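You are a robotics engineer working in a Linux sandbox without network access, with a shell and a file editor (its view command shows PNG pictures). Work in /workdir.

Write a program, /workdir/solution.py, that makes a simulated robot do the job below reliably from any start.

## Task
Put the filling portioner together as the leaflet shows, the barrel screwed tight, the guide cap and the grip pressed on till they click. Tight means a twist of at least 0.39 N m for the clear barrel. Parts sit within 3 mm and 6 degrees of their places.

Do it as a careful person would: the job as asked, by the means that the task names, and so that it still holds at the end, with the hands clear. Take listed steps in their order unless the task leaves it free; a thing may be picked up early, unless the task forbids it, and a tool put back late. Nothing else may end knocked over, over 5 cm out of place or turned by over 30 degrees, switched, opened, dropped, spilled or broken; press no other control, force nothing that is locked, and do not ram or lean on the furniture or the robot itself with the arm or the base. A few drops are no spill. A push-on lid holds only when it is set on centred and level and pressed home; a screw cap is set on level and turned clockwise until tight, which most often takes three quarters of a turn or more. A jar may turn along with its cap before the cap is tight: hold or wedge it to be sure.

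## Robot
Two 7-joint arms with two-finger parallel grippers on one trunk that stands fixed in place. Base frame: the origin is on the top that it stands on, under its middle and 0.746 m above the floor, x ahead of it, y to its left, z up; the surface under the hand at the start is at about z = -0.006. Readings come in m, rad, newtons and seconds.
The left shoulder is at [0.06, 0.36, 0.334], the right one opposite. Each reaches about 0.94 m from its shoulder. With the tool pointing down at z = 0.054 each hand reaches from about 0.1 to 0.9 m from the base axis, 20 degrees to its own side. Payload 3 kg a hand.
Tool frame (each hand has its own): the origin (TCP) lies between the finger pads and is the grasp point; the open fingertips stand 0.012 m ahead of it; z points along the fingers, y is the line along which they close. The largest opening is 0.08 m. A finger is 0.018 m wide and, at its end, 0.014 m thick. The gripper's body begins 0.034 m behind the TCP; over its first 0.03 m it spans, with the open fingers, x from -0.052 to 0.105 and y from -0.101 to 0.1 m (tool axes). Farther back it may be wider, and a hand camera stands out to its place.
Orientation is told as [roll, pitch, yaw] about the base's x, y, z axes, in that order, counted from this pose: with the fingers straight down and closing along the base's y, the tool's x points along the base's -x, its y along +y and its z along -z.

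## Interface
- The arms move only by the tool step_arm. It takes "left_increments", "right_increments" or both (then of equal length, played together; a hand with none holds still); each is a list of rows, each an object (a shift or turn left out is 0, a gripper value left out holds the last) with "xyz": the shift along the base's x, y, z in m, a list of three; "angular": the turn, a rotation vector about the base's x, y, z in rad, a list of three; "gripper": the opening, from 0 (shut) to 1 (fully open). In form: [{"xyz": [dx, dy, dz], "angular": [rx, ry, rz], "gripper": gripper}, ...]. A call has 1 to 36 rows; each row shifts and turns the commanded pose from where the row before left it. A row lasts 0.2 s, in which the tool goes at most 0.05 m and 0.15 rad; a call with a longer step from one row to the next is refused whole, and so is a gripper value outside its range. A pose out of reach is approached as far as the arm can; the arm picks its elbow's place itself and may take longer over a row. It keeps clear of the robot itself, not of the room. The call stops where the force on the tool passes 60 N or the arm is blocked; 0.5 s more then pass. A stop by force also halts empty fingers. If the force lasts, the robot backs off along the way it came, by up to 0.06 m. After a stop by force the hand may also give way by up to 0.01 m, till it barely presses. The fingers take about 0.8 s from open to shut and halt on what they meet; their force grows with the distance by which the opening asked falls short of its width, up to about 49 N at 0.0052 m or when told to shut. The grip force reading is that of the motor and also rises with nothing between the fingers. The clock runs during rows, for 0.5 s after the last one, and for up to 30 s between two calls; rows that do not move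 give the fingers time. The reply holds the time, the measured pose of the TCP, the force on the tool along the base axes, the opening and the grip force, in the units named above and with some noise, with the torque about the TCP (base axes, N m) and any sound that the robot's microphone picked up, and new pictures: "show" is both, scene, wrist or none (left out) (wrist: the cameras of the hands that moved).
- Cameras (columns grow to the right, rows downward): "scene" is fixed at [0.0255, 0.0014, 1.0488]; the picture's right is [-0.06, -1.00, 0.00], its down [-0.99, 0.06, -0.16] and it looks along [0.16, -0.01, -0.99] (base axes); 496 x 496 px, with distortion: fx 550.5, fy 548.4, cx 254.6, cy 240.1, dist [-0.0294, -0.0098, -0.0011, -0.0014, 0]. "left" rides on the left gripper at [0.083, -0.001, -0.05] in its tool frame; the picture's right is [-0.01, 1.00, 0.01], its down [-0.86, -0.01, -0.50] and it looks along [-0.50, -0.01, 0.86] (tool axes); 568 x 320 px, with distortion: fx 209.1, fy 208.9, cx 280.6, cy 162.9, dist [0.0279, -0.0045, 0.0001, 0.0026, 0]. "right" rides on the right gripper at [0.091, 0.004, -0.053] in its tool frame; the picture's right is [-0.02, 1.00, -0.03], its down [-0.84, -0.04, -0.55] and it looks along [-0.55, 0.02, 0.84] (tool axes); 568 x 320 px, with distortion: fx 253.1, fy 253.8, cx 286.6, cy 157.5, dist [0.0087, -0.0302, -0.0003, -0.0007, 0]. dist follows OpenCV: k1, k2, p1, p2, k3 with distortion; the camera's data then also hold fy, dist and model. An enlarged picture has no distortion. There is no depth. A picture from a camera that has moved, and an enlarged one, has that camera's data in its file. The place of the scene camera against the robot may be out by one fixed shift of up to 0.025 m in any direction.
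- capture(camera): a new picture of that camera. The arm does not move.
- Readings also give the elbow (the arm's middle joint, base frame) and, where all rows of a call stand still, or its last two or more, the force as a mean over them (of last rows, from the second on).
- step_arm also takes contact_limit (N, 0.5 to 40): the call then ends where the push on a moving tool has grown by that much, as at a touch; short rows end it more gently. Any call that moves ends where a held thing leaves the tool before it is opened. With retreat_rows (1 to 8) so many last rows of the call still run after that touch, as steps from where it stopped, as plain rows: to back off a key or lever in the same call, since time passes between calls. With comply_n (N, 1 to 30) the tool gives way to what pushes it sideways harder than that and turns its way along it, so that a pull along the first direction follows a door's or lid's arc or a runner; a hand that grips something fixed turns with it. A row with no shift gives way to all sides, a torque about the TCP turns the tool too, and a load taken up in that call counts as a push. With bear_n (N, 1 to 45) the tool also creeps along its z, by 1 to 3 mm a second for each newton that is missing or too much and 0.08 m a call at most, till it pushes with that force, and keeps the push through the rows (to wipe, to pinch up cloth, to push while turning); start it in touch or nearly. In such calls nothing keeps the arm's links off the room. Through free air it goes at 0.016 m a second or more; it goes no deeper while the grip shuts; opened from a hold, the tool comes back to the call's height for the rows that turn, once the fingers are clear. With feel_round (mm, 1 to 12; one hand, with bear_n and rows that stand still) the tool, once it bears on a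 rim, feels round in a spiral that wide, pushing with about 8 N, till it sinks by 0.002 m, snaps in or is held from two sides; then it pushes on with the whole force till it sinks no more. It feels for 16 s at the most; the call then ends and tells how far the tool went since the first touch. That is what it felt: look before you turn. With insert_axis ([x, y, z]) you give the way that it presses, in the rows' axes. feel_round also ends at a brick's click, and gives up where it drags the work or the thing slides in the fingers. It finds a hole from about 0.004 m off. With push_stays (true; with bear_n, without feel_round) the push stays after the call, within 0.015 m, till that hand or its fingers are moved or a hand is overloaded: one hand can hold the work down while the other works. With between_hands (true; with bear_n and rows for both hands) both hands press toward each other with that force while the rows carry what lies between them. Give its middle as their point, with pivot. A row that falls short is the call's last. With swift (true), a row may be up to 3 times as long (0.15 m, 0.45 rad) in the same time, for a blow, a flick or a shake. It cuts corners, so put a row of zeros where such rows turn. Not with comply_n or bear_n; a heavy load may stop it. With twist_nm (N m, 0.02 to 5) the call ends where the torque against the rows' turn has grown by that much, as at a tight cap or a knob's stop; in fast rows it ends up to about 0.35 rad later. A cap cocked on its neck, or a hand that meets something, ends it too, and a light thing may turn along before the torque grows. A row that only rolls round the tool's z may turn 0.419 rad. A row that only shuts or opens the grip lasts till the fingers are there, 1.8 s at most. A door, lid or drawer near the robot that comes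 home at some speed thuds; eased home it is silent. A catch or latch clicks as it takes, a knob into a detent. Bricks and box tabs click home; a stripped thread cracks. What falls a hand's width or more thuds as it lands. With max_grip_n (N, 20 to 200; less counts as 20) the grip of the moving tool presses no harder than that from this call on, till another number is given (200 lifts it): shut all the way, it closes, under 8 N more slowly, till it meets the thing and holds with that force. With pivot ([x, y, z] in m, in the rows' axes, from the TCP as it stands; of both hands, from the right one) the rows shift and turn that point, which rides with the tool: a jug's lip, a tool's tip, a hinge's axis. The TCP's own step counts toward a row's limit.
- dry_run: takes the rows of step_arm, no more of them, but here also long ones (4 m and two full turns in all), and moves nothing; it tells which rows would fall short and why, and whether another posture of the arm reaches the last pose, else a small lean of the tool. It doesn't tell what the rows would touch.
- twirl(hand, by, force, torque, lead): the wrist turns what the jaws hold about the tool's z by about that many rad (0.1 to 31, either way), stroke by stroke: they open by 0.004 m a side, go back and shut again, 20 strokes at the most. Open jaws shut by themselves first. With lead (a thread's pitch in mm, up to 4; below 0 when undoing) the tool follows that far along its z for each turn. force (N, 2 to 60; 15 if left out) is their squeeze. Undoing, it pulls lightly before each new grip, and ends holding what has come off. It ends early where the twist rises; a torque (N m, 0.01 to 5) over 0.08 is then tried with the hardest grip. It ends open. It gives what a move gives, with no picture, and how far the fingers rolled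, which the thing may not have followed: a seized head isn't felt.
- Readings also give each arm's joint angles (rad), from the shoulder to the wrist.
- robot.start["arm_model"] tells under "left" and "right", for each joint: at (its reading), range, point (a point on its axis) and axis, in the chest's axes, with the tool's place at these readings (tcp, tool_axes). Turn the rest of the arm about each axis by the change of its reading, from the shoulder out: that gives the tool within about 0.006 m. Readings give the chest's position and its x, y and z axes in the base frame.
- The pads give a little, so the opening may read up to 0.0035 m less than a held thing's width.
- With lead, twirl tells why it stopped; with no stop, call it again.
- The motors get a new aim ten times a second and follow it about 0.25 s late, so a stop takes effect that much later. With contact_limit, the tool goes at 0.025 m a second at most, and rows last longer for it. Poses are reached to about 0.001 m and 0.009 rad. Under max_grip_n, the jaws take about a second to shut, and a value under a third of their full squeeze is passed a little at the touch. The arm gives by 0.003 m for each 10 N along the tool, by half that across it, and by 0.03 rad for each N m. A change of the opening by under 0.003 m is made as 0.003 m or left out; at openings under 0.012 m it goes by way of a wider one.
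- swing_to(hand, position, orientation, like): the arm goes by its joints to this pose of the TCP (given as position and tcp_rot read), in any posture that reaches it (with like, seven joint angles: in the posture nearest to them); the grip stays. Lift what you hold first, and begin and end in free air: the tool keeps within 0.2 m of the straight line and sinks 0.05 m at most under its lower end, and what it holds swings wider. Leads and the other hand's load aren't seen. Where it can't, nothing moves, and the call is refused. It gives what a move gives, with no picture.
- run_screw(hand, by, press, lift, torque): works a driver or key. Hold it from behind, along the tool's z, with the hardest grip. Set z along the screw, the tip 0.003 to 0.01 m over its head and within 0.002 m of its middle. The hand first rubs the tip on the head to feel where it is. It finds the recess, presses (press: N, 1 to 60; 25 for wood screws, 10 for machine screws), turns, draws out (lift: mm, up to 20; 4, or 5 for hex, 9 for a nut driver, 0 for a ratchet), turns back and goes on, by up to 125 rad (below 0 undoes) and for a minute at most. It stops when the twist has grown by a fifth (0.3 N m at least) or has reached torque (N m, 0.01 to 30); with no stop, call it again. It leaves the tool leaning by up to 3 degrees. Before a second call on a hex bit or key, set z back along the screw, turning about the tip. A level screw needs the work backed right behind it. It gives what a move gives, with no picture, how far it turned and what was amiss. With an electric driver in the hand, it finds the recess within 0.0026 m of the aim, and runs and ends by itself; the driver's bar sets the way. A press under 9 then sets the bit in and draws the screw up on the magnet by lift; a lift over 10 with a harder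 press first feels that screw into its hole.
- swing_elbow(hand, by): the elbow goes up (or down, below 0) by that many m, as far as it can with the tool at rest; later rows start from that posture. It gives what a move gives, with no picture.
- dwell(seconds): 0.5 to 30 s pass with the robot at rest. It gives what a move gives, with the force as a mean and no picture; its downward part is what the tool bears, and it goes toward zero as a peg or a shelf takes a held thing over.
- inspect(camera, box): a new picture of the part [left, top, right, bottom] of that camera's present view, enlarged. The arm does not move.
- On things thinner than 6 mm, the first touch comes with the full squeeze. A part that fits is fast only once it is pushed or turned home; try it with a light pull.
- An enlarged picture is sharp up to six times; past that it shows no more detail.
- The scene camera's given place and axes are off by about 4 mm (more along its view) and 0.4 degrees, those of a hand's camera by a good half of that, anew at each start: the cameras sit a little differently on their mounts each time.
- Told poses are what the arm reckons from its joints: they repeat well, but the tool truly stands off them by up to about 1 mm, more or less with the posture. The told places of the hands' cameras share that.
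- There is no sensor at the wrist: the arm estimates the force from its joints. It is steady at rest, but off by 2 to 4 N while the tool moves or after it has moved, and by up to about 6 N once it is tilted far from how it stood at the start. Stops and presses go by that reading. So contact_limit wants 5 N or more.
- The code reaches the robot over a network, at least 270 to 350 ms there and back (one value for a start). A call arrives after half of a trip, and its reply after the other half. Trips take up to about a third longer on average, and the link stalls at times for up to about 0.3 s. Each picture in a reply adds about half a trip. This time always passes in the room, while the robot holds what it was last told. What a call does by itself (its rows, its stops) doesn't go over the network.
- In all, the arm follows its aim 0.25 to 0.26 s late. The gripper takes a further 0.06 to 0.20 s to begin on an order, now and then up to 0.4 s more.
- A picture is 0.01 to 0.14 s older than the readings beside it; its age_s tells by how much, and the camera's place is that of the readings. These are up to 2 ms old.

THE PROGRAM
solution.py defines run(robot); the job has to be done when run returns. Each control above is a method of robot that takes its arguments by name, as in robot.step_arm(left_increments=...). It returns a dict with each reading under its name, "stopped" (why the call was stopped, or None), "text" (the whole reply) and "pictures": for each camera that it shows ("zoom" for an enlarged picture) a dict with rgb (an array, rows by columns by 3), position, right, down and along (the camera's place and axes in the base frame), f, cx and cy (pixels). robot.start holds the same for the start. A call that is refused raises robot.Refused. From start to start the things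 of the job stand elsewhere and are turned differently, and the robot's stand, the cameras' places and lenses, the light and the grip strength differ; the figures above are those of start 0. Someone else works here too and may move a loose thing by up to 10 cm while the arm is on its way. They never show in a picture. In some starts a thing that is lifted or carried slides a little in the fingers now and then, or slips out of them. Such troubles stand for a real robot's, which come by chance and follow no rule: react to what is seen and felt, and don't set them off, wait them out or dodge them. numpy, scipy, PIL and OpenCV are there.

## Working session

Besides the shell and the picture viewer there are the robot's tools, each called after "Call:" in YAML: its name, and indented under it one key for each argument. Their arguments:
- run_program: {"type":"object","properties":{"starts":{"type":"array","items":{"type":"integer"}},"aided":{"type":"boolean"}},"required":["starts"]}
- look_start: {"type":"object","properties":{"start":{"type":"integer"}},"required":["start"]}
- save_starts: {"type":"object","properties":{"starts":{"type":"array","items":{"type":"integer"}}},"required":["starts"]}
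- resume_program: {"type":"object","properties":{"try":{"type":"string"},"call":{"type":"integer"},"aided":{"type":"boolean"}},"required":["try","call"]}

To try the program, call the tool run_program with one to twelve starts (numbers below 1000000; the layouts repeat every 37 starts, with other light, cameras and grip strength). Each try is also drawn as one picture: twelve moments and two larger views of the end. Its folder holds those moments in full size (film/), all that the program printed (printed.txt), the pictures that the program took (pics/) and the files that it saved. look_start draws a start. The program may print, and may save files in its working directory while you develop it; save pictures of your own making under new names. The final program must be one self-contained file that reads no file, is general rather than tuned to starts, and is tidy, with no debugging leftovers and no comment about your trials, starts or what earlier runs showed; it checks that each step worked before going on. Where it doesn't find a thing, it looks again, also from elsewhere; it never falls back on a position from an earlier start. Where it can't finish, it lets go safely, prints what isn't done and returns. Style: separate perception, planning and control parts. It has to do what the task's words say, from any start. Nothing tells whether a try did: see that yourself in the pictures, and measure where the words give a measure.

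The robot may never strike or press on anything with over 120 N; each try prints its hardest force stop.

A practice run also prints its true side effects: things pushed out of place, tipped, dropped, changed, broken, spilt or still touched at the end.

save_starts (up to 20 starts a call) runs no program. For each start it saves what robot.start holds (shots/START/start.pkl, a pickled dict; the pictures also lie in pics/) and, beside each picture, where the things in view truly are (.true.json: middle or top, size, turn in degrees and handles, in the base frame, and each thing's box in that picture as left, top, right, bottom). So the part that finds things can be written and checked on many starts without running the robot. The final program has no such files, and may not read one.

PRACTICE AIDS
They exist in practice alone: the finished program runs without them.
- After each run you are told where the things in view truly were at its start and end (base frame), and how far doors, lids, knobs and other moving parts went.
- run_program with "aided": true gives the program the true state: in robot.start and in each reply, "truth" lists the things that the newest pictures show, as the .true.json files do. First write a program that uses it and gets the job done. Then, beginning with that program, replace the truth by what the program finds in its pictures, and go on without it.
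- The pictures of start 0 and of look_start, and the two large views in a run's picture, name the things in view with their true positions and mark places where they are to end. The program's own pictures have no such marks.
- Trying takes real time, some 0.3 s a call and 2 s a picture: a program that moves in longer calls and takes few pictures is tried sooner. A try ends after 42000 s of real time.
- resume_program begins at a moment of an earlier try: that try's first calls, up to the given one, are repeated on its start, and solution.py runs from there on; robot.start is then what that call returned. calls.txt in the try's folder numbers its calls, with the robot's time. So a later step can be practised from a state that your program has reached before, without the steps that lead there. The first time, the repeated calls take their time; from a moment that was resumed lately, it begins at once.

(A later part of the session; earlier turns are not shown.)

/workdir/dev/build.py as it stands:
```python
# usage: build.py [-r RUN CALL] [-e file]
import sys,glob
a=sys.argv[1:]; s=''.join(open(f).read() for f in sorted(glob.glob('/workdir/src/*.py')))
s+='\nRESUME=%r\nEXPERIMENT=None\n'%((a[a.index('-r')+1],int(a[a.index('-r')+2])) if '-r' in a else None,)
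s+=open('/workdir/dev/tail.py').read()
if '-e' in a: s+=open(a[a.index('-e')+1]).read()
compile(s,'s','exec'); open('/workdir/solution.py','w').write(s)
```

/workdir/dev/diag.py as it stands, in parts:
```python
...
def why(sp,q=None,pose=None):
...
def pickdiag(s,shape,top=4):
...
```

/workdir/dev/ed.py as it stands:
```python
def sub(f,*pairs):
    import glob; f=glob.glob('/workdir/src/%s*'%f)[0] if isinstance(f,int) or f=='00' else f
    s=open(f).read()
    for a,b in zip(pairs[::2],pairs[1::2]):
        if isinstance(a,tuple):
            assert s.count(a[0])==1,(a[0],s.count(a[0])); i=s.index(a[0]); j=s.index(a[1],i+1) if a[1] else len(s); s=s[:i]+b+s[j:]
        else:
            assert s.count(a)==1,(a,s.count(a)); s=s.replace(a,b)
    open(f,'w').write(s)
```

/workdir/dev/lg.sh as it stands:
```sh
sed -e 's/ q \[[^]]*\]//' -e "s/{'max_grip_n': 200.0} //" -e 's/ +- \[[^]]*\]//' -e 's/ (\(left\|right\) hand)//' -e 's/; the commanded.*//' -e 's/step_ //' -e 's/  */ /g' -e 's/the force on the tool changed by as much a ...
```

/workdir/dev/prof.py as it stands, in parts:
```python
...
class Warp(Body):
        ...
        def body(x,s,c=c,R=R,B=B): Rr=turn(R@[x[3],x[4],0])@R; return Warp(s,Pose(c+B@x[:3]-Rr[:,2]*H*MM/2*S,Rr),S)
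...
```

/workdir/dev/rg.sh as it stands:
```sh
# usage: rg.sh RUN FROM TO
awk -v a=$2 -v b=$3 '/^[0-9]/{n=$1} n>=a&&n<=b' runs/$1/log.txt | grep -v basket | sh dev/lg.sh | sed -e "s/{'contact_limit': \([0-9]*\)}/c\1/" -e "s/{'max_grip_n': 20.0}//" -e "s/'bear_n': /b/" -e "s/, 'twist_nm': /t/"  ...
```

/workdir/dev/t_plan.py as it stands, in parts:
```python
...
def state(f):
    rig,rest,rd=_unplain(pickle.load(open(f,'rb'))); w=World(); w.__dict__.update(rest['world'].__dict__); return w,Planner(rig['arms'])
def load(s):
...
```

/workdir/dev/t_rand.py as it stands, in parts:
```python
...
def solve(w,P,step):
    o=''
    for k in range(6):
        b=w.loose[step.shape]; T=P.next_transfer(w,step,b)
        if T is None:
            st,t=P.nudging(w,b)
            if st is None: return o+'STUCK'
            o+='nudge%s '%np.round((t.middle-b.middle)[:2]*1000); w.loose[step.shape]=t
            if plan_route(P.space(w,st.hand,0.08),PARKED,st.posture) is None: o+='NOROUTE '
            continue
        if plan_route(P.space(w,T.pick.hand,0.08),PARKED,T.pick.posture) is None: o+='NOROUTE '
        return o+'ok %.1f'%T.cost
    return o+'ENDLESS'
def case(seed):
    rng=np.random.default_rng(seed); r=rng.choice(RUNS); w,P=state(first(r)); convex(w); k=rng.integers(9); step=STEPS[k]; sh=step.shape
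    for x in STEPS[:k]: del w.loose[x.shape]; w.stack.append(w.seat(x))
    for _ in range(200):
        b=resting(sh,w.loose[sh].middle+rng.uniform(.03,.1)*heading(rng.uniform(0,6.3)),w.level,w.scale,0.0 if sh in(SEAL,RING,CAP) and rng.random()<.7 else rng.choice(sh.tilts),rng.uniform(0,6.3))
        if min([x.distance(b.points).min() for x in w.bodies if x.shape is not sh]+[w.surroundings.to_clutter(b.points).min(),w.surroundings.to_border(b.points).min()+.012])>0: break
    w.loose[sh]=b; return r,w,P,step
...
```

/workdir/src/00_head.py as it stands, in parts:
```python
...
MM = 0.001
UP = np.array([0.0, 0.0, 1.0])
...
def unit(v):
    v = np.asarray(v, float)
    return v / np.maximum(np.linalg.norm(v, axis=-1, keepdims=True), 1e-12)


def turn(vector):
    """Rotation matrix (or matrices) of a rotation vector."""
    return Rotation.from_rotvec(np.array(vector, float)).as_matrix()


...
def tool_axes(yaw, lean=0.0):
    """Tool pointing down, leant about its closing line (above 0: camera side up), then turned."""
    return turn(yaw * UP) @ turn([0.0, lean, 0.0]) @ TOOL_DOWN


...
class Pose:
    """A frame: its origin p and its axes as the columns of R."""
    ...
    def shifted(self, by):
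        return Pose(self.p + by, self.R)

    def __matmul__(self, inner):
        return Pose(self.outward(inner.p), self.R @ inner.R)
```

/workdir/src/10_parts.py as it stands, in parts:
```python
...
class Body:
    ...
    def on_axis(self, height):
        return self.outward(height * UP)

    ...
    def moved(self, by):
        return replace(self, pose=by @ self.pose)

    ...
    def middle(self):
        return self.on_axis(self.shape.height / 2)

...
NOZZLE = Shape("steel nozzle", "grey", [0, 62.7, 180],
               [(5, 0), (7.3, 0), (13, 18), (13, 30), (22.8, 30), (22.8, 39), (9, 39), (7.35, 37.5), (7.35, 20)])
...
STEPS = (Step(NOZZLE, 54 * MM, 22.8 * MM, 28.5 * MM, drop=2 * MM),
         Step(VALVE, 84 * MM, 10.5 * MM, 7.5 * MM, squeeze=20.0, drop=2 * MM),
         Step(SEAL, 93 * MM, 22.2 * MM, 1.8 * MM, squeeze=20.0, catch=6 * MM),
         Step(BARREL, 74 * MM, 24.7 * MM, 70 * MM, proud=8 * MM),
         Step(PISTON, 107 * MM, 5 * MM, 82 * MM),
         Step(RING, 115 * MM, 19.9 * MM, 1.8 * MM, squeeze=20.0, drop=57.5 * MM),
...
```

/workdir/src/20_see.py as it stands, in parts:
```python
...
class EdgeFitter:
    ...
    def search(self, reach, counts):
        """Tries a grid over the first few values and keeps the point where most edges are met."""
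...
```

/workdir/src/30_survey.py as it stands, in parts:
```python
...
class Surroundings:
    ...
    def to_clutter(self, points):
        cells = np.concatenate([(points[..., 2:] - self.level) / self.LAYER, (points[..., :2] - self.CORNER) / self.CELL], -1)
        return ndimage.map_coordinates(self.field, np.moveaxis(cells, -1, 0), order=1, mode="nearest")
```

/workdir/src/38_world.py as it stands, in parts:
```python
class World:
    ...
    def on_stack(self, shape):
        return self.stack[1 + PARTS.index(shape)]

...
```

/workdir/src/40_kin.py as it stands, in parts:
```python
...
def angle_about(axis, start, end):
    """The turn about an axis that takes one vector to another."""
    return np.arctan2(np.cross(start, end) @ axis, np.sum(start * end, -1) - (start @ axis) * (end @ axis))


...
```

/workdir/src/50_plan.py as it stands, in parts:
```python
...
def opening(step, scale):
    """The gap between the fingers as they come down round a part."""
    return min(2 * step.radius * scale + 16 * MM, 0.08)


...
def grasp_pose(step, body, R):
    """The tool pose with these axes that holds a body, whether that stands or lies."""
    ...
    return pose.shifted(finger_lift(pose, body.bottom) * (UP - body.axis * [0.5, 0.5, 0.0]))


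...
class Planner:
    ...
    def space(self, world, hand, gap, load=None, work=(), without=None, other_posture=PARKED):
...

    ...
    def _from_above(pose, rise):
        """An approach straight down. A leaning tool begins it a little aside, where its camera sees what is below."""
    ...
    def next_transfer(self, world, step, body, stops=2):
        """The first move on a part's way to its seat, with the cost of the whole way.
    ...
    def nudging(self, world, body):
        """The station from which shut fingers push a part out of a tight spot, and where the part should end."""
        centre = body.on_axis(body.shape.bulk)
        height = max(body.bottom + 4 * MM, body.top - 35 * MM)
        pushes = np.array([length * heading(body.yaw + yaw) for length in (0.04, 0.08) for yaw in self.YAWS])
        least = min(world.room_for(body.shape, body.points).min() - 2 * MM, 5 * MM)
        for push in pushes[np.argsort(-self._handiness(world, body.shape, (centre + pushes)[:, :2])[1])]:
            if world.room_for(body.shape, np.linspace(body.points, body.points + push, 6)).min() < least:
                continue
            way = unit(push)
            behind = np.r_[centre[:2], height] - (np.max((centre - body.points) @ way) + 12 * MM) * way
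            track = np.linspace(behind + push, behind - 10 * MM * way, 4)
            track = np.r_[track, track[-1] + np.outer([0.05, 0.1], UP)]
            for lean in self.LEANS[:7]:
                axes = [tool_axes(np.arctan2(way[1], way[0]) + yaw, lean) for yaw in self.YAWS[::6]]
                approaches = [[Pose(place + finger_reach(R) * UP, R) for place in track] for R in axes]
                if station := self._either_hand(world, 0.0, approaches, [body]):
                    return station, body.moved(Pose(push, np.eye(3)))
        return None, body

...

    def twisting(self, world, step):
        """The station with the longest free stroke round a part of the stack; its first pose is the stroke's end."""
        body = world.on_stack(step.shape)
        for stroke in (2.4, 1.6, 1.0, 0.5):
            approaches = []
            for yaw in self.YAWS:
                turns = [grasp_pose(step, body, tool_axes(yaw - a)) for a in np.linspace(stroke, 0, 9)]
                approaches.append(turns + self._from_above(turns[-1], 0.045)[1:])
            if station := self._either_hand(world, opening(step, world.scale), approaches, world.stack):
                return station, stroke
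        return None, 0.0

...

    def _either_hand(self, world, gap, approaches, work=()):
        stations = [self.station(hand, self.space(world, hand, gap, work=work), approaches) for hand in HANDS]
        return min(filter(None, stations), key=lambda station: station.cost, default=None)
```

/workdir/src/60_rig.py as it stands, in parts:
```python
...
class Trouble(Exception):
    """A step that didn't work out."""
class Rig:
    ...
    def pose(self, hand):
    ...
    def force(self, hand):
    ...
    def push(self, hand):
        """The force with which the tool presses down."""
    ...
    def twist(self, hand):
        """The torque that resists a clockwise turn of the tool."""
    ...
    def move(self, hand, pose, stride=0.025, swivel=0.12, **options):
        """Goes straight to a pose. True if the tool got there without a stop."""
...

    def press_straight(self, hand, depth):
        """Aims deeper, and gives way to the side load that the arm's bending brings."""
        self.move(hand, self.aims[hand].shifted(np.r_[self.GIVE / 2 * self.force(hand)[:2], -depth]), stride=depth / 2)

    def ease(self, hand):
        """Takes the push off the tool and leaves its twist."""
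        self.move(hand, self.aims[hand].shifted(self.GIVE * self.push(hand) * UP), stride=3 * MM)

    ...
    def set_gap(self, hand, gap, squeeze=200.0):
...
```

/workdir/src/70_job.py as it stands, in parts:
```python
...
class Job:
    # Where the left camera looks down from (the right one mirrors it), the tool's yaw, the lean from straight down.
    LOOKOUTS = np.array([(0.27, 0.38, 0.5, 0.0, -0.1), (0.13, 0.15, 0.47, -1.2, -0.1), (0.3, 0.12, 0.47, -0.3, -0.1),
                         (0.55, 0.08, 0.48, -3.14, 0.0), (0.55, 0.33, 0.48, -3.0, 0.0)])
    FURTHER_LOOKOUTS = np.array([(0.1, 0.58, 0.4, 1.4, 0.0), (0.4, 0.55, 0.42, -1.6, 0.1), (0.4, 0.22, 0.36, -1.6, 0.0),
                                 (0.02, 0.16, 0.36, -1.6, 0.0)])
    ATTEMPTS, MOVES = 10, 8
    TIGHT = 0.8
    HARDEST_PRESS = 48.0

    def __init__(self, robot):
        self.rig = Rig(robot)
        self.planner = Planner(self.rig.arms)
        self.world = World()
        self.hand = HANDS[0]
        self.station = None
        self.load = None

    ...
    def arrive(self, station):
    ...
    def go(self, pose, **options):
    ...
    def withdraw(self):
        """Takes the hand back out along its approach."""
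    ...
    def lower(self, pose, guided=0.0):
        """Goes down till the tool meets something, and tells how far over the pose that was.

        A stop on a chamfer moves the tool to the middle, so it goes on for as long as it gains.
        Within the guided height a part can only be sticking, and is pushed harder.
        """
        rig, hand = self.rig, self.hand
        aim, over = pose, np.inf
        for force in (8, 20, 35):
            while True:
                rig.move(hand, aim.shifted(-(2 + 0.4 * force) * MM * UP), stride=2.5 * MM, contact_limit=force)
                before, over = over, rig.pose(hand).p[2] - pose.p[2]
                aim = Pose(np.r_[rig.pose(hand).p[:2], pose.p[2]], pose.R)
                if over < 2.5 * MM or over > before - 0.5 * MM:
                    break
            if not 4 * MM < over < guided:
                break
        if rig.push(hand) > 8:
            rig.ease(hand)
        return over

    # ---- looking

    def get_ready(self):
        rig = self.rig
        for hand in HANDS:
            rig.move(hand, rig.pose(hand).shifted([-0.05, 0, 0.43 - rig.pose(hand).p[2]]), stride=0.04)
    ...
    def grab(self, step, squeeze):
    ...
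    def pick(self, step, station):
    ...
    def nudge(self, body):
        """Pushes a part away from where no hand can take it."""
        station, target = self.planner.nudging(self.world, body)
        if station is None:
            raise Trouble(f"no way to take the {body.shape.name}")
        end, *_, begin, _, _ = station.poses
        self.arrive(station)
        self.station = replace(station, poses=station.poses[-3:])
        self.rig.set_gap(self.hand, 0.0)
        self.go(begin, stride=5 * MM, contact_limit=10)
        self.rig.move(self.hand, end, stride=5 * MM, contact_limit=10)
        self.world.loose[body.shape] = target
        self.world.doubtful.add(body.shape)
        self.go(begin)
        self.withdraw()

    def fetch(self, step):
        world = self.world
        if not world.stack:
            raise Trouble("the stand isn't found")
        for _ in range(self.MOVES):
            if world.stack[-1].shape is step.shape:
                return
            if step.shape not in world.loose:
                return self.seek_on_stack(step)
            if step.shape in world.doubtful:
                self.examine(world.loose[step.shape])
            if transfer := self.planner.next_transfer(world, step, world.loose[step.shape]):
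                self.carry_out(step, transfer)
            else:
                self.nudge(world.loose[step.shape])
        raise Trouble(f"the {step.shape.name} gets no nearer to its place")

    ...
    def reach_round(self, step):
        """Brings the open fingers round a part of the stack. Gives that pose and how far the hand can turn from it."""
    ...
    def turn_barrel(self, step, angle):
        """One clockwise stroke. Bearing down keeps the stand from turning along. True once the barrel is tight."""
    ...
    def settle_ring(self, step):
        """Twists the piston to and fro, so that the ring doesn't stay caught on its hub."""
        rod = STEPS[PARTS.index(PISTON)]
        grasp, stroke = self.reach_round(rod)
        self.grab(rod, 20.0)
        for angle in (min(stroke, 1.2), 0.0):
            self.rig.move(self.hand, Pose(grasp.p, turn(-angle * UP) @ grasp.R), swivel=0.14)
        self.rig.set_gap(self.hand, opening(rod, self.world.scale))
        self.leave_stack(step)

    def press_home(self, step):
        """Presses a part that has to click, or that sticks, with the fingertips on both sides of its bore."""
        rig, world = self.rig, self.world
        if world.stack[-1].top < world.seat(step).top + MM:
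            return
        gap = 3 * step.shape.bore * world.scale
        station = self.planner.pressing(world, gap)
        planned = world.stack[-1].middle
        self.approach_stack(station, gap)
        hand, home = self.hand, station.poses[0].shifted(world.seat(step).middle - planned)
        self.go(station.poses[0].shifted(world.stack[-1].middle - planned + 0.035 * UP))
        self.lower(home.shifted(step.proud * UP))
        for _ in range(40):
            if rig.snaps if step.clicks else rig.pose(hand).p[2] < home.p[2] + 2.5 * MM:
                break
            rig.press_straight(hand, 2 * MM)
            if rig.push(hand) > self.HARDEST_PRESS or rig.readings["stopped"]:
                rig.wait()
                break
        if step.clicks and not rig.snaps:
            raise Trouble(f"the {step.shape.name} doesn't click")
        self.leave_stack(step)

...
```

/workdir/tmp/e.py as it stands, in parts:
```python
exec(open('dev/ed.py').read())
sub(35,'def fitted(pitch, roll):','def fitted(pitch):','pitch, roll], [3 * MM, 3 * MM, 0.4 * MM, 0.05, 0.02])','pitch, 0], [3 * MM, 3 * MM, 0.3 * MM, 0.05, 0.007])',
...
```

```bash
cd /workdir && cat > dev/t_yaw.py <<'E'
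import sys,glob,pickle,re
def tr(f):
    d=pickle.load(open(f,'rb'))[2][3][1]; o={}
    for k,v in d:
        if k in('clear barrel','portioner stand'): o[k]=dict(v[1])['yaw']
    return o
for r in sorted(sum((glob.glob('runs/%s*'%a) for a in sys.argv[1:]),[])):
    L=[l for l in open(r+'/log.txt') if "'bear_n': 35" in l]
    n=int(L[-1].split()[0]) if L else 0; o=[]; last=None
    for f in sorted(glob.glob(r+'/m*.pkl')):
        k=int(f.split('/m')[1][:3])
        if k>n and ('stack' in f or 'seat' in f):
            t=tr(f); a=round((t['clear barrel']-t.get('portioner stand',0))%360)
            if a!=last: o.append('%d:%d'%(k,a)); last=a
    print(r[5:],*o,'| T',*[re.search(r' T (\S+)',l).group(1) for l in L][-7:])
E
python3 dev/t_yaw.py 033 034 036 | cut -c1-150; sh dev/rg.sh 036_start83 325 333 110; cat tmp/r0.txt tmp/r1.txt | wc -l;  cat tmp/r0.txt tmp/r1.txt | grep "nudge\|STUCK\|NOROUTE\|Err"
```

```text
033_start22 257:187 | T 0.05 0.39 0.63 0.83
033_start26 246:24 | T 1.12
033_start36 201:326 | T 0.26 0.43 0.51 0.76
033_start8 249:99 | T -0.1 0.83 1.01
034_start25 223:320 | T 1.08
034_start28 324:61 | T 0.59 0.49 0.52 0.64 0.54 0.57 0.73
034_start29 60:172 | T
034_start30 199:224 | T 0.43 0.83 0.98
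034_start33 194:33 | T 0.24 0.73 0.89
034_start76 220:232 | T 0.5 1.32
034_start80 201:58 | T 0.68 0.91
034_start81 229:256 | T 0.47 0.29 0.36 0.69 0.53 0.57 1.36
034_start83 192:168 | T 0.59 0.58 0.86
034_start87 272:269 | T 0.42 0.53 0.68 0.9
034_start91 350:189 | T 0.42 0.58 0.92
034_start93 201:142 | T 0.63 0.54 0.79
036_start83 315:168 | T
325 r 640.4 [339.1 -28.3 201.9] [ 0. -0.01 0.53] F [-2.1,-2.2,23.7] T 0.08 gap 15.5 0.1 
326 dwell r 642.2 {'seconds': 1.0} [339.1 -28.3 201.9] [ 0. -0.01 0.53] F [-2.0,-2.2,23.5] T 0.08 gap 15.5 0.0
327 dwell r 644.1 {'seconds': 1.0} [339.1 -28.3 201.9] [ 0. -0.01 0.53] F [-1.9,-2.2,23.5] T 0.08 gap 15.5 0.4
328 dwell r 646.0 {'seconds': 1.0} [339.1 -28.3 201.9] [ 0. -0.01 0.53] F [-1.9,-2.1,23.5] T 0.09 gap 15.5 0.1
329 r 647.4 [339.7 -27.9 201.5] [ 0.01 -0.01 0.67] F [2.6,0.4,21.4] T 0.09 gap 15.5 0.2 
330 r 649.7 [338.7 -28.1 196.6] [ 0. -0.01 0.38] F [2.2,0.9,9.8] T 0.03 gap 15.5 0.1 
331 r 651.7 [340. -27.8 196.6] [ 0.01 -0.01 0.67] F [4.7,2.0,8.9] T 0.17 gap 15.5 0.4 
332 r 653.3 [339.2 -28.9 196.6] [ 0.01 -0. 0.52] F [1.2,-1.9,11.4] T 0.03 gap 15.7 0.6 
333 r 654.7 [339.3 -28.9 196.5] [ 0.01 -0. 0.52] F [-0.3,-4.1,16.8] T 0.04 gap 15.7 0.1 
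406
14 033_start36 brass portion sleeve [ 0.238 -0.375] t0 STUCK 3s
29 034_start91 steel nozzle [0.238 0.198] t63 nudge[39. -9.] ok 6.9 16s
34 033_start26 steel nozzle [ 0.211 -0.526] t63 nudge[-38.  14.] nudge[-36. -17.] STUCK 6s
45 034_start91 blue piston ring [-0.043 -0.224] t90 nudge[27. 29.] ok 12.0 19s
60 033_start36 white seal ring [ 0.479 -0.017] t180 nudge[-35. -72.] nudge[-76. -26.] nudge[-33. -22.] nudge[-80.  -5.] nudge[-26.  76.] nudge[ 26. -76.] ENDLESS 32s
78 034_start81 clear barrel [0.275 0.41 ] t94 nudge[ 69. -41.] ok 7.5 10s
110 034_start76 red piston grip [0.198 0.164] t90 nudge[ -5. -80.] ok 6.5 9s
117 033_start36 brass portion sleeve [ 0.221 -0.347] t90 STUCK 2s
172 034_start28 red valve [0.192 0.361] t55 STUCK 2s
5017 033_start22 steel nozzle [0.268 0.017] t63 nudge[77. 22.] ok 2.5 2s
5028 034_start81 brass portion sleeve [0.446 0.129] t90 nudge[-11. -79.] nudge[-74. -30.] ok 3.4 3s
5042 034_start25 white seal ring [0.287 0.404] t90 nudge[-22.  77.] ok 4.9 15s
5064 034_start30 brass portion sleeve [ 0.438 -0.063] t90 nudge[ 4. 80.] nudge[-37.  71.] ok 3.3 3s
5081 034_start87 brass portion sleeve [ 0.209 -0.444] t90 STUCK 2s
5153 033_start26 blue piston ring [ 0.461 -0.467] t90 nudge[-55.  58.] nudge[-38.  70.] ok 9.4 46s
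5165 034_start87 blue piston ring [-0.069 -0.17 ] t90 nudge[40. -4.] nudge[ 37. -14.] nudge[-33.  23.] nudge[ 37. -14.] nudge[-33.  23.] nudge[ 37. -14.] ENDLESS 16s
5196 033_start26 brass portion sleeve [ 0.132 -0.235] t90 nudge[-68.  43.] nudge[-9. 39.] nudge[-39.  -9.] nudge[-34.  21.] nudge[ 38. -12.] nudge[-38.  12.] ENDLESS 19s
5197 033_start8 steel nozzle [0.216 0.281] t180 nudge[  6. -40.] nudge[ 5. 40.] nudge[ -5. -40.] nudge[ 5. 40.] nudge[ -5. -40.] nudge[ 5. 40.] ENDLESS 22s
5206 034_start87 brass portion sleeve [ 0.222 -0.361] t90 nudge[-23.  33.] STUCK 6s
```

```bash
cd /workdir; cat > dev/x_brk.py <<'E'
def EXPERIMENT(job):
    rig,world=job.rig,job.world; step=STEPS[3]
    job.reach_round(step); hand=job.hand; job.grab(step,200)
    def turned(by): return Pose(rig.aims[hand].p, turn(-by * UP) @ rig.aims[hand].R)
    def s():
        rig.robot.capture(camera='scene')
        return '%.0f/%d/%d/%.2f'%(np.degrees(rig.readings[hand+'_tcp_rot'][2]),_T['clear barrel']['yaw'],_T['portioner stand']['yaw'],rig.twist(hand))
    o=[s()]
    for a in [0.02]*4+[-0.02]*14+[0.02]*18:
        rig.move(hand,turned(a),swivel=0.01,bear_n=35); o.append(s())
    print(*o)
E
ls runs/034_start83/state1*; python3 dev/build.py -r 034_start83 192 -e dev/x_brk.py
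```

```text
runs/034_start83/state145.pkl
runs/034_start83/state192.pkl
```

Call:
resume_program:
  try: "034_start83"
  call: 192
  aided: true

```text
start 83: the program ran to its end; ended at 493 s after 81 calls; force stops 0; side effects: filling barrel is still touched; picture: runs/037_start83/film.png
truly, at the start (base frame, m): portioner stand middle [0.328, -0.03, 0.036], turned 101.0 degrees; steel nozzle middle [0.313, -0.235, 0.015], turned 177.0 degrees; red valve middle [0.25, -0.173, 0.005], turned 143.0 degrees; white seal ring middle [0.434, 0.257, 0.001], turned 157.0 degrees; piston middle [0.441, -0.213, 0.047], turned 59.0 degrees; blue piston ring middle [0.193, -0.442, 0.001], turned 9.0 degrees; brass portion sleeve middle [0.462, 0.104, 0.005], turned 173.0 degrees; clear barrel middle [0.225, 0.131, 0.023], turned 151.0 degrees; black guide cap middle [0.449, -0.05, 0.005], turned -108.0 degrees; red piston grip middle [0.18, 0.287, 0.012], turned -65.0 degrees; portioner leaflet middle [0.628, 0.088, 0.138], turned -84.0 degrees; small bamboo basket middle [0.383, -0.55, 0.023], turned 21.0 degrees; small bamboo basket middle [0.562, -0.591, 0.023], turned 0.0 degrees; drying block middle [0.292, 0.27, 0.013], turned -125.0 degrees
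truly, at the end (base frame, m): portioner stand middle [0.329, -0.028, 0.036], turned 100.0 degrees; red valve middle [0.339, -0.026, 0.084], turned 141.0 degrees; white seal ring middle [0.339, -0.027, 0.088], turned 63.0 degrees; piston middle [0.441, -0.213, 0.047], turned 59.0 degrees; blue piston ring middle [0.193, -0.442, 0.001], turned 9.0 degrees; brass portion sleeve middle [0.462, 0.104, 0.005], turned 173.0 degrees; clear barrel middle [0.338, -0.026, 0.113], turned -99.0 degrees; black guide cap middle [0.449, -0.05, 0.005], turned -108.0 degrees; red piston grip middle [0.18, 0.287, 0.012], turned -65.0 degrees; portioner leaflet middle [0.628, 0.088, 0.138], turned -84.0 degrees; drying block middle [0.292, 0.27, 0.013], turned -125.0 degrees
165/-90/102/-0.03 165/-91/102/0.70 164/-91/102/0.98 163/-92/102/1.04 162/-93/101/0.84 162/-94/101/0.50 162/-93/101/-0.37 162/-93/101/-0.61 163/-92/101/-0.66 165/-91/101/-0.67 166/-89/101/-0.47 167/-88/101/-0.35 169/-87/101/-0.32 170/-86/101/-0.29 171/-85/101/-0.13 172/-84/101/-0.20 174/-82/101/-0.17 175/-81/101/-0.02 176/-80/101/-0.12 175/-81/101/-0.04 174/-82/101/0.06 174/-83/101/0.27 172/-84/101/0.10 171/-85/101/0.18 170/-86/101/0.53 169/-87/101/0.52 168/-88/101/0.56 168/-89/101/0.85 166/-90/101/0.91 165/-91/101/0.96 165/-92/101/0.82 163/-93/101/1.12 162/-94/101/1.26 161/-95/101/1.21 160/-96/101/1.16 159/-97/101/1.16 158/-99/100/0.84
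```

```bash
cd /workdir && export OMP_NUM_THREADS=1 && python3 - <<'E'
exec(open('dev/ed.py').read())
sub('00','''    def __matmul__(self, inner):''','''    def clockwise(self, angle, about=None):
        """Turned about the vertical through some point, or through its own origin."""
        R, about = turn(-angle * UP), self.p if about is None else about
        return Pose(about + R @ (self.p - about), R @ self.R)

    def __matmul__(self, inner):''')
sub(50,('    def twisting(self, world, step):','    def _either_hand'),'''    def _turning(self, world, gap, touches, stroke):
        """The station for one of some poses at the stack, from which the hand can make a clockwise stroke round that."""
        approaches = [[pose.clockwise(angle, world.stack[0].pose.p) for angle in np.linspace(stroke, 0, 8, endpoint=False)]
                      + self._from_above(pose, 0.045) for pose in touches]
        station = self._either_hand(world, gap, approaches, world.stack)
        return station and replace(station, poses=station.poses[8:])

    def twisting(self, world, step):
        """The station with the longest free stroke round a part of the stack, and that stroke."""
        grasps = [grasp_pose(step, world.on_stack(step.shape), tool_axes(yaw)) for yaw in self.YAWS]
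        for stroke in (2.4, 1.6, 1.0, 0.5):
            if station := self._turning(world, opening(step, world.scale), grasps, stroke):
                return station, stroke
        return None, 0.0

    def pressing(self, world, gap):
        """The station from which the fingertips press on top of the stack, and how far they can turn there."""
        top = world.stack[-1].on_axis(world.stack[-1].shape.height)
        for lean, stroke in itertools.product(self.LEANS, (1.0, 0.4)):
            axes = [tool_axes(yaw, lean) for yaw in self.YAWS]
            touches = [Pose(top - R @ [-9 * MM * np.sign(lean), 0, 12 * MM], R) for R in axes]
            if station := self._turning(world, gap, touches, stroke):
                return station, stroke
        return None, 0.0

''',
'''out of a tight spot, and where the part should end."""''','''out of a tight spot, and that push."""''',
'''            behind = np.r_[centre[:2], height] - (np.max((centre - body.points) @ way) + 12 * MM) * way
            track = np.linspace(behind + push, behind - 10 * MM * way, 4)
            track = np.r_[track, track[-1] + np.outer([0.05, 0.1], UP)]
            for lean in self.LEANS[:7]:
                axes = [tool_axes(np.arctan2(way[1], way[0]) + yaw, lean) for yaw in self.YAWS[::6]]
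''','''            behind = np.r_[centre[:2], height] - (np.max((centre - body.points) @ way) + 19 * MM) * way
            track = behind + np.r_[np.linspace(push, 0, 4), np.outer([0.05, 0.1], UP)]
            for yaws, lean in itertools.product((self.YAWS[::6], self.YAWS), self.LEANS):
                axes = [tool_axes(np.arctan2(way[1], way[0]) + yaw, lean) for yaw in yaws]
''','''                    return station, body.moved(Pose(push, np.eye(3)))
        return None, body''','''                    return replace(station, poses=station.poses[3:]), push
        return None, None''','for length in (0.04, 0.08) for','for length in (0.045, 0.085, 0.13) for')
sub(60,('    def press_straight','    def ease'),'')
sub(70,('        station, target = self.planner.nudging','    def fetch'),'''        station, push = self.planner.nudging(self.world, body)
        if station is None:
            raise Trouble(f"no way to take the {body.shape.name}")
        self.arrive(station)
        self.rig.set_gap(self.hand, 0.0)
        self.go(station.poses[0], stride=5 * MM, contact_limit=10)
        self.rig.move(self.hand, station.poses[0].shifted(push), stride=5 * MM, contact_limit=10)
        self.world.loose[body.shape] = body.moved(Pose(push - 8 * MM * unit(push), np.eye(3)))
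        self.world.doubtful.add(body.shape)
        self.go(station.poses[0])
        self.withdraw()

''',
'    TIGHT = 0.8\n','''    # The twist's reading is rough: the barrel is tight once so many readings in a row have such a mean (N m).
    TIGHT = ((1, 1.1), (2, 0.8), (8, 0.55))
''',
('''        rig, hand = self.rig, self.hand

        def turned''','            rig.ease(hand)\n            rig.set_gap(hand, opening'),'''        rig, hand = self.rig, self.hand
        idle, end, twists = rig.twist(hand), rig.aims[hand].clockwise(angle), []
        self.grab(step, step.squeeze)
        rig.move(hand, rig.aims[hand].clockwise(0.03), swivel=0.01, bear_n=22)
        if rig.move(hand, rig.aims[hand].clockwise(angle - 0.03), swivel=0.07, bear_n=22, twist_nm=0.4):
            return False
        while angle_about(-UP, rig.aims[hand].R[:, 0], end.R[:, 0]) > 0:
            rig.move(hand, rig.aims[hand].clockwise(0.04), swivel=0.015, bear_n=min(35 + len(twists), 45))
            twists.append(rig.twist(hand) - idle)
            if any(sum(twists[-count:]) > count * mean for count, mean in self.TIGHT):
                return True
        return False

    def screw_on(self, step):
        grasp, stroke = self.reach_round(step)
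        rig, hand = self.rig, self.hand
        for _ in range(int(20 / stroke) + 1):
            tight = self.turn_barrel(step, stroke)
            grasp = grasp.shifted((rig.pose(hand).p - grasp.p) * [0.5, 0.5, 0.0])
''',
'''            self.rig.move(self.hand, Pose(grasp.p, turn(-angle * UP) @ grasp.R), swivel=0.14)''',
'''            self.rig.move(self.hand, grasp.clockwise(angle), swivel=0.14)''',
'''with the fingertips on both sides of its bore."""''','''with the fingertips on both sides of its bore.

        They give way to the side load that the arm's bending brings. They also turn, which frees a wedged part;
        only clockwise, so that the barrel stays tight.
        """''',
'        station = self.planner.pressing(world, gap)','        station, stroke = self.planner.pressing(world, gap)',
('        for _ in range(40):','        if step.clicks and not rig.snaps'),'''        for _ in range(self.PRESS_STEPS):
            if rig.snaps if step.clicks else rig.pose(hand).p[2] < home.p[2] + 1.2 * MM:
                break
            shift = np.r_[rig.GIVE / 2 * rig.force(hand)[:2], -2 * MM * (rig.push(hand) < self.HARDEST_PRESS)]
            rig.move(hand, rig.aims[hand].shifted(shift).clockwise(stroke / self.PRESS_STEPS, planned), stride=MM)
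''','    HARDEST_PRESS = 48.0\n','    HARDEST_PRESS, PRESS_STEPS = 48.0, 40\n')
sub('dev/t_rand.py',"st,t=P.nudging(w,b)\n            if st is None: return o+'STUCK'","st,push=P.nudging(w,b)\n            if st is None: return o+'STUCK'\n            t=b.moved(Pose(push-.008*unit(push),np.eye(3)))")
E
cat > tmp/t1.py <<'E'
import sys; S=sys.argv[1:]; sys.argv=sys.argv[:1]
exec(open('dev/t_rand.py').read())
for s in map(int,S):
    r,w,P,step=case(s); t=time.time(); print(s,solve(w,P,step),'%.0f'%(time.time()-t),flush=True)
E
(python3 tmp/t1.py 14 34 117 172 5081 > tmp/a.txt 2>&1 &); python3 tmp/t1.py 5165 5196 5197 5206; sleep 5; cat tmp/a.txt
```

```text
5165 nudge[37. -4.] nudge[ 35. -13.] nudge[-15.  34.] nudge[ 24. -29.] nudge[121. -12.] ok 7.8 18
5196 nudge[122.  -5.] ok 2.5 3
5197 nudge[  5. -37.] nudge[14. 34.] nudge[-14. -34.] nudge[14. 34.] nudge[-14. -34.] nudge[14. 34.] ENDLESS 25
5206 nudge[77.  7.] ok 5.6 7
14 STUCK 9
34 nudge[70. 32.] ok 1.0 6
117 STUCK 9
172 STUCK 8
5081 STUCK 8
```

```bash
cd /workdir && export OMP_NUM_THREADS=1 && python3 dev/build.py && python3 - <<'E'
import sys
exec(open('dev/t_rand.py').read())
for s in (14,172,5081):
    r,w,P,step=case(s); pickdiag((w,P),step.shape,1); b=w.loose[step.shape]; S=w.surroundings
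    print('  clutter gap %.0f'%(1000*S.to_clutter(b.points).min()),'h',S.heights[np.linalg.norm(S.places-b.middle[:2],axis=-1)<.06].max())
E
```

```text
---  brass portion sleeve [ 0.238 -0.375  0.004] [0. 0. 1.]
2 left 2.62 0.2 [(2, 'fixed', 'L6'), (5, 'clut', 'palm')] [ 0.8  1.3  0.9  1.2 -1.3  1.  -1.7]
  clutter gap 15 h 0.06999999999999999
---  red valve [0.192 0.361 0.004] [-0.753 -0.317  0.576]
-4 left -2.87 -0.59 [(-1, 'clut', 'palm'), (4, 'own', 'jaw')] [ 1.3 -1.1 -2.1  2.9 -1.4  1.3 -1.9]
  clutter gap 42 h 0.05
---  brass portion sleeve [ 0.209 -0.444  0.007] [-0.684  0.73   0.   ]
-6 right 2.32 0.2 [(2, 'own', 'back'), (6, 'clut', 'cam')] [-2.6 -0.4  2.5  2.9 -2.8  0.1  0.3]
  clutter gap 33 h 0.06999999999999999
```

Call:
run_program:
  starts: [22,28,29,83]
  aided: true

```text
start 22: the program ran to its end; ended at 891 s after 446 calls; force stops 0; side effects: none; picture: runs/038_start22/film.png
truly, at the start (base frame, m): portioner stand middle [0.319, -0.072, 0.034], turned -94.0 degrees; steel nozzle middle [0.344, 0.034, 0.012], turned 2.0 degrees; red valve middle [0.435, -0.116, 0.001], turned -75.0 degrees; white seal ring middle [0.19, -0.102, -0.003], turned -55.0 degrees; piston middle [0.318, -0.323, 0.046], turned 123.0 degrees; blue piston ring middle [0.22, -0.187, -0.004], turned -79.0 degrees; brass portion sleeve middle [0.091, 0.194, 0.001], turned -141.0 degrees; clear barrel middle [0.357, 0.227, 0.02], turned 116.0 degrees; black guide cap middle [0.409, -0.41, 0.0], turned 34.0 degrees; red piston grip middle [0.114, -0.157, 0.008], turned 158.0 degrees; portioner leaflet middle [0.587, 0.013, 0.122], turned -84.0 degrees; small bamboo basket middle [0.333, -0.61, 0.019], turned -21.0 degrees; drying block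 middle [0.268, 0.131, 0.009], turned -87.0 degrees; small bamboo basket middle [0.515, -0.791, 0.019], turned -33.0 degrees
truly, at the end (base frame, m): portioner stand middle [0.318, -0.072, 0.034], turned -94.0 degrees; blue piston ring middle [0.308, -0.071, 0.114], turned 12.0 degrees; brass portion sleeve middle [0.308, -0.071, 0.186], turned -52.0 degrees; clear barrel middle [0.308, -0.071, 0.117], turned 155.0 degrees; black guide cap middle [0.308, -0.071, 0.168], turned 56.0 degrees; red piston grip middle [0.308, -0.071, 0.213], turned 68.0 degrees; portioner leaflet middle [0.587, 0.013, 0.122], turned -84.0 degrees; drying block middle [0.268, 0.131, 0.009], turned -87.0 degrees
T 136 the clear barrel isn't seen where it should be
T 190 the right hand was held up

start 28: the program ran to its end; ended at 1561 s after 706 calls; force stops 0; side effects: none; picture: runs/038_start28/film.png
truly, at the start (base frame, m): portioner stand middle [0.377, 0.249, 0.03], turned 147.0 degrees; steel nozzle middle [0.298, 0.433, 0.009], turned -61.0 degrees; red valve middle [0.24, 0.336, 0.0], turned -73.0 degrees; white seal ring middle [0.538, 0.581, -0.004], turned 24.0 degrees; piston middle [0.16, -0.043, 0.041], turned -135.0 degrees; brass portion sleeve middle [0.415, -0.057, 0.0], turned -32.0 degrees; clear barrel middle [0.395, 0.46, 0.017], turned -41.0 degrees; black guide cap middle [0.383, 0.1, -0.001], turned -67.0 degrees; red piston grip middle [0.15, 0.183, 0.006], turned -83.0 degrees; portioner leaflet middle [0.591, 0.276, 0.129], turned -83.0 degrees; drying block middle [0.236, 0.476, 0.007], turned -98.0 degrees
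truly, at the end (base frame, m): portioner stand middle [0.381, 0.265, 0.03], turned 131.0 degrees; red valve middle [0.388, 0.271, 0.078], turned -148.0 degrees; white seal ring middle [0.388, 0.271, 0.082], turned -157.0 degrees; piston middle [0.16, -0.043, 0.041], turned -135.0 degrees; blue piston ring middle [0.041, -0.155, -0.005], turned -48.0 degrees; brass portion sleeve middle [0.415, -0.057, 0.0], turned -32.0 degrees; clear barrel middle [0.388, 0.271, 0.107], turned 170.0 degrees; black guide cap middle [0.383, 0.1, -0.001], turned -67.0 degrees; red piston grip middle [0.15, 0.183, 0.006], turned -83.0 degrees; small bamboo basket middle [0.315, -0.303, 0.015], turned -16.0 degrees; small bamboo basket middle [0.333, -0.502, 0.015], turned -119.0 degrees; small bamboo basket middle [0.517, -0.46, 0.015], turned -64.0 degrees
T 52 the left hand was held up
T 328 the clear barrel isn't seen on the portioner
T 372 the clear barrel isn't where it seemed to be
T 410 the clear barrel isn't where it seemed to be
T 456 the clear barrel isn't where it seemed to be
T 497 the clear barrel isn't where it seemed to be
T 544 the clear barrel isn't where it seemed to be
T 580 the clear barrel isn't where it seemed to be
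T 624 the clear barrel isn't where it seemed to be
T 664 the clear barrel isn't where it seemed to be
T 705 the clear barrel isn't where it seemed to be
Stopped: the clear barrel isn't where it seemed to be. Not fitted: clear barrel, piston, blue piston ring, black guide cap, brass portion sleeve, red piston grip

start 29: the program ran to its end; ended at 1221 s after 529 calls; force stops 0; side effects: none; picture: runs/038_start29/film.png
truly, at the start (base frame, m): portioner stand middle [0.201, 0.093, 0.037], turned -84.0 degrees; steel nozzle middle [0.221, 0.321, 0.014], turned -179.0 degrees; red valve middle [0.242, -0.098, 0.002], turned -116.0 degrees; white seal ring middle [0.401, -0.098, -0.002], turned -123.0 degrees; piston middle [0.357, -0.174, 0.05], turned -40.0 degrees; blue piston ring middle [0.545, -0.247, -0.002], turned -147.0 degrees; brass portion sleeve middle [0.419, 0.011, 0.002], turned -161.0 degrees; clear barrel middle [0.325, 0.231, 0.023], turned 88.0 degrees; black guide cap middle [0.357, -0.276, 0.001], turned 152.0 degrees; red piston grip middle [0.54, -0.118, 0.01], turned 156.0 degrees; portioner leaflet middle [0.613, 0.177, 0.12], turned -92.0 degrees; drying block middle [0.385, 0.287, 0.011], turned -70.0 degrees; small bamboo basket middle [0.317, -0.494, 0.019], turned -65.0 degrees; small bamboo basket middle [0.567, -0.585, 0.019], turned -63.0 degrees
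truly, at the end (base frame, m): portioner stand middle [0.201, 0.093, 0.037], turned -84.0 degrees; steel nozzle middle [0.205, 0.385, 0.009], turned -172.0 degrees; red valve middle [0.242, -0.098, 0.002], turned -116.0 degrees; white seal ring middle [0.401, -0.098, -0.002], turned -123.0 degrees; piston middle [0.357, -0.174, 0.05], turned -40.0 degrees; blue piston ring middle [0.545, -0.247, -0.002], turned -147.0 degrees; brass portion sleeve middle [0.419, 0.011, 0.002], turned -161.0 degrees; clear barrel middle [0.325, 0.231, 0.023], turned 88.0 degrees; black guide cap middle [0.357, -0.276, 0.001], turned 152.0 degrees; red piston grip middle [0.54, -0.118, 0.01], turned 156.0 degrees; drying block middle [0.385, 0.287, 0.011], turned -70.0 degrees
T 51 the steel nozzle isn't seen where it should be
T 104 the left hand was held up
T 158 the left hand was held up
T 211 the left hand was held up
T 262 the left arm can't go on its way
T 312 the left hand was held up
T 366 the left hand was held up
T 419 the left hand was held up
T 470 the left arm can't go on its way
T 520 the left hand was held up
Stopped: the left hand was held up. Not fitted: steel nozzle, red valve, white seal ring, clear barrel, piston, blue piston ring, black guide cap, brass portion sleeve, red piston grip

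start 83: the program ran to its end; ended at 695 s after 351 calls; force stops 0; side effects: none; picture: runs/038_start83/film.png
truly, at the start (base frame, m): portioner stand middle [0.328, -0.03, 0.036], turned 101.0 degrees; steel nozzle middle [0.313, -0.235, 0.015], turned 177.0 degrees; red valve middle [0.25, -0.173, 0.005], turned 143.0 degrees; white seal ring middle [0.434, 0.257, 0.001], turned 157.0 degrees; piston middle [0.441, -0.213, 0.047], turned 59.0 degrees; blue piston ring middle [0.193, -0.442, 0.001], turned 9.0 degrees; brass portion sleeve middle [0.462, 0.104, 0.005], turned 173.0 degrees; clear barrel middle [0.225, 0.131, 0.023], turned 151.0 degrees; black guide cap middle [0.449, -0.05, 0.005], turned -108.0 degrees; red piston grip middle [0.18, 0.287, 0.012], turned -65.0 degrees; portioner leaflet middle [0.628, 0.088, 0.138], turned -84.0 degrees; small bamboo basket middle [0.383, -0.55, 0.023], turned 21.0 degrees; small bamboo basket middle [0.562, -0.591, 0.023], turned 0.0 degrees; drying block middle [0.292, 0.27, 0.013], turned -125.0 degrees
truly, at the end (base frame, m): portioner stand middle [0.328, -0.03, 0.036], turned 101.0 degrees; white seal ring middle [0.338, -0.03, 0.088], turned 66.0 degrees; piston middle [0.338, -0.028, 0.147], turned 74.0 degrees; blue piston ring middle [0.338, -0.028, 0.11], turned 114.0 degrees; brass portion sleeve middle [0.338, -0.028, 0.176], turned 38.0 degrees; clear barrel middle [0.338, -0.028, 0.113], turned -54.0 degrees; black guide cap middle [0.338, -0.028, 0.16], turned 94.0 degrees; red piston grip middle [0.338, -0.028, 0.201], turned 41.0 degrees; portioner leaflet middle [0.628, 0.088, 0.138], turned -84.0 degrees; drying block middle [0.292, 0.27, 0.013],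 turned -125.0 degrees
```

```bash
cd /workdir; grep "bear_n" runs/038_start28/log.txt | python3 -c "
import sys,re
for l in sys.stdin:
    if \"'bear_n': 22}\" in l: continue
    v=re.findall(r'\[([^\]]*)\]',l); print(l.split()[0],re.search(r\"n': (\d+)\",l).group(1),*v[0].split(),v[1].split()[2],v[2].replace(' ',''),re.search(r' T (\S+)',l).group(1),'STOP' if 'stopped' in l else '',end=' | ')
" | cut -c1-2600; echo; grep "MOVED.*stand" runs/038_start28/log.txt | head -5;  sh dev/rg.sh 038_start28 326 328 150; for n in 104 158 211 262 312 366 419 470 520; do grep "^$n " runs/038_start29/log.txt | head -1 | sed -e 's/ F .* q / q /' -e 's/left hand out of reach, approached as far as the arm can//' | cut -c1-200; done
```

```text
276 22 382.9 260.8 145.2 0.23 -4.1,-4.5,21.5 0.15  | 283 22 384.1 261.2 144.3 0.22 1.1,-7.5,23.0 -0.02  | 290 22 383.3 262.3 144.1 0.22 -2.2,-2.8,22.4 -0.02  | 297 22 383.8 263.1 145.2 0.22 -3.6,-3.8,22.3 0.0  | 304 22 384.3 264.1 144. 0.22 -2.1,-4.9,19.8 0.05  | 311 22 384.8 266. 145.8 0.78 -0.5,-1.6,0.2 -0.23 STOP | 312 35 386. 269. 145.6 0.75 -1.3,-4.4,27.7 0.05  | 313 36 387. 270.5 145.2 0.71 -2.9,-3.4,34.0 -0.05  | 314 37 387.4 271. 141.6 0.67 -3.7,-1.2,29.9 0.27  | 315 38 387.6 271.8 140.9 0.64 -3.5,-4.0,36.3 0.39  | 316 39 387.8 272.3 137.9 0.59 -1.2,-1.0,36.0 0.39  | 317 40 388. 272.1 134.1 0.56 -0.2,-1.4,35.9 0.58  | 318 41 388. 272.1 132.1 0.52 -0.2,0.6,36.8 0.59  | 319 42 388. 272.1 127. 0.48 -1.8,-0.8,34.9 0.4  | 320 43 388. 272.4 120.6 0.43 -0.7,2.9,33.6 0.19  | 321 44 388.4 272.6 119.7 0.41 -1.9,-1.7,44.7 0.62  | 322 45 389.1 273.4 119.4 0.37 -1.0,0.1,44.5 0.62  | 323 45 389.1 273.3 119.4 0.33 1.4,2.3,46.0 0.82  | 

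  # MOVED portioner stand [0.379, 0.258, 0.03] [0.38, 0.262, 0.03] 0
326 r 735.9 [385.1 266.6 238.2] [ 0. -0.01 0.3 ] F [-0.3,-0.5,-0.7] T -0.06 gap 61.9 0.0 
327 r 736.9 [388.2 270.6 251.8] [ 0.01 -0.01 0.31] F [0.3,-0.5,-0.6] T 0.06 gap 61.9 0.1 
 # measure seat clear barrel [-4.89 5.12 -0.71 -0. ] tilt 0 sup 0.31 scale 0.9300 bottom 60.7 ERR [-10.91 -7.03 0.39] 0
 # TROUBLE 328 the clear barrel isn't seen on the portioner ['do','screw_on','leave_stack','check_seat']
104 step_ l 241.7 {'contact_limit': 10} [180.7 338.6  46.9] [-0.    0.9  -0.28] q [-1.6 -0.5  2.1  2.9  0.6  1.  -0.5] : row 1 (row 1: the arm would meet the robot's body; short by 0.005 m and 0.0 rad
158 step_ l 366.1 {'contact_limit': 10} [180.7 338.7  47. ] [-0.    0.9  -0.28] q [-1.6 -0.5  2.1  2.9  0.6  1.  -0.5] : row 1 (row 1: the arm would meet the robot's body; short by 0.005 m and 0.0 rad
211 step_ l 486.5 {'contact_limit': 10} [181.6 338.7  46.3] [ 0.    0.9  -0.27] q [-1.6 -0.5  2.1  2.9  0.6  1.1 -0.5] : row 1 (row 1: the arm would meet the robot's body; short by 0.004 m and 0.0 rad
262 step_ l 602.1  [187.3 344.8 114.4] [ 0.03  0.92 -0.46] q [-1.6  0.4  1.7  2.9 -0.5  1.3  0.3] : row 2 (row 2: the arm would meet the robot's body; short by 0.007 m and 0.035 rad) 
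312 step_ l 721.5 {'contact_limit': 10} [182.3 339.3  45.9] [ 0.    0.9  -0.26] q [-1.6 -0.5  2.1  2.9  0.6  1.1 -0.5] : row 1 (row 1: the arm would meet the robot's body; short by 0.004 m and 0.0 rad
366 step_ l 845.1 {'contact_limit': 10} [182.7 338.6  44.7] [-0.01  0.9  -0.26] q [ 1.6  0.6 -1.1  2.9  0.7  1.1 -0.6] : row 1 (row 1: the arm would meet the robot's body; short by 0.004 m and 0.0 rad
419 step_ l 973.3 {'contact_limit': 10} [180.7 340.2  46.9] [ 0.    0.9  -0.28] q [ 2.1 -0.5 -2.1  2.9 -0.7  1.1  0.5] : row 1 (row 1: the arm would meet the robot's body; short by 0.005 m and 0.0 rad
470 step_ l 1092.0  [188.7 348.8 113.9] [ 0.04  0.93 -0.45] q [-1.6  0.4  1.7  2.9 -0.5  1.3  0.3] : row 2 (row 2: the arm would meet the robot's body; short by 0.012 m and 0.07 rad) 
520 step_ l 1216.1 {'contact_limit': 10} [182.3 340.5  45.9] [-0.    0.9  -0.27] q [-1.1  0.5  1.   2.9 -0.6  1.1  0.4] : row 1 (row 1: the arm would meet the robot's body; short by 0.005 m and 0.0 ra
```

```bash
cd /workdir && export OMP_NUM_THREADS=1 && sh dev/rg.sh 038_start29 84 103 150 | grep "PLAN\|measure\|MOVED"; sh dev/rg.sh 038_start29 521 530 150 | grep MOVED; ls runs/038_start29/state* | head -12 | tr '\n' ' '; python3 - <<'E'
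exec(open('dev/diag.py').read())
import re
f=sorted(glob.glob('runs/038_start29/state*.pkl'),key=lambda f:int(f.split('state')[1][:-4]))[3]
w,P=state(f); b=w.loose[NOZZLE]; print(f,b.middle,b.axis,b.bottom)
T=P.next_transfer(w,STEPS[0],b)
if T: print(T.pick.hand,T.pick.poses[0].p,T.pick.cost)
sp=P.space(w,'left',0.063,work=[b],without=NOZZLE); print(why(sp,pose=Pose(np.array([.1807,.3386,.0469]),tool_axes(-.28,.9))))
print(P.nudging(w,b)[1])
v=[float(re.search(r' T (\S+)',l).group(1)) for r in glob.glob('runs/03[348]_start*') for l in open(r+'/log.txt') if 'twist_nm' in l and 'stopped' not in l]
print('free T',np.mean(v),np.std(v),np.percentile(v,[5,50,95]))
E
```

```text
 # measure ident0 steel nozzle [0. 0. 0. 0.] tilt 63 sup 0.99 scale 1.0613 bottom -8.1 ERR [-1.28 -0.13 -0.73] 63
 # measure ident1 steel nozzle [0. 0. 0. 0.] tilt 63 sup 0.99 scale 1.0613 bottom -8.1 ERR [-1.28 -0.13 -0.73] 63
runs/038_start29/state141.pkl runs/038_start29/state195.pkl runs/038_start29/state248.pkl runs/038_start29/state296.pkl runs/038_start29/state349.pkl runs/038_start29/state4.pkl runs/038_start29/state403.pkl runs/038_start29/state44.pkl runs/038_start29/state456.pkl runs/038_start29/state504.pkl runs/038_start29/state88.pkl runs/038_start29/state141.pkl [0.204 0.384 0.012] [ 0.185 -0.869  0.459] -0.0039999999999999975
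[(2, 'own', 'jaw')]
[ 0.027 -0.127  0.   ]
free T 0.045899999999999996 0.10340304637678717 [-0.1    0.04   0.231]
```

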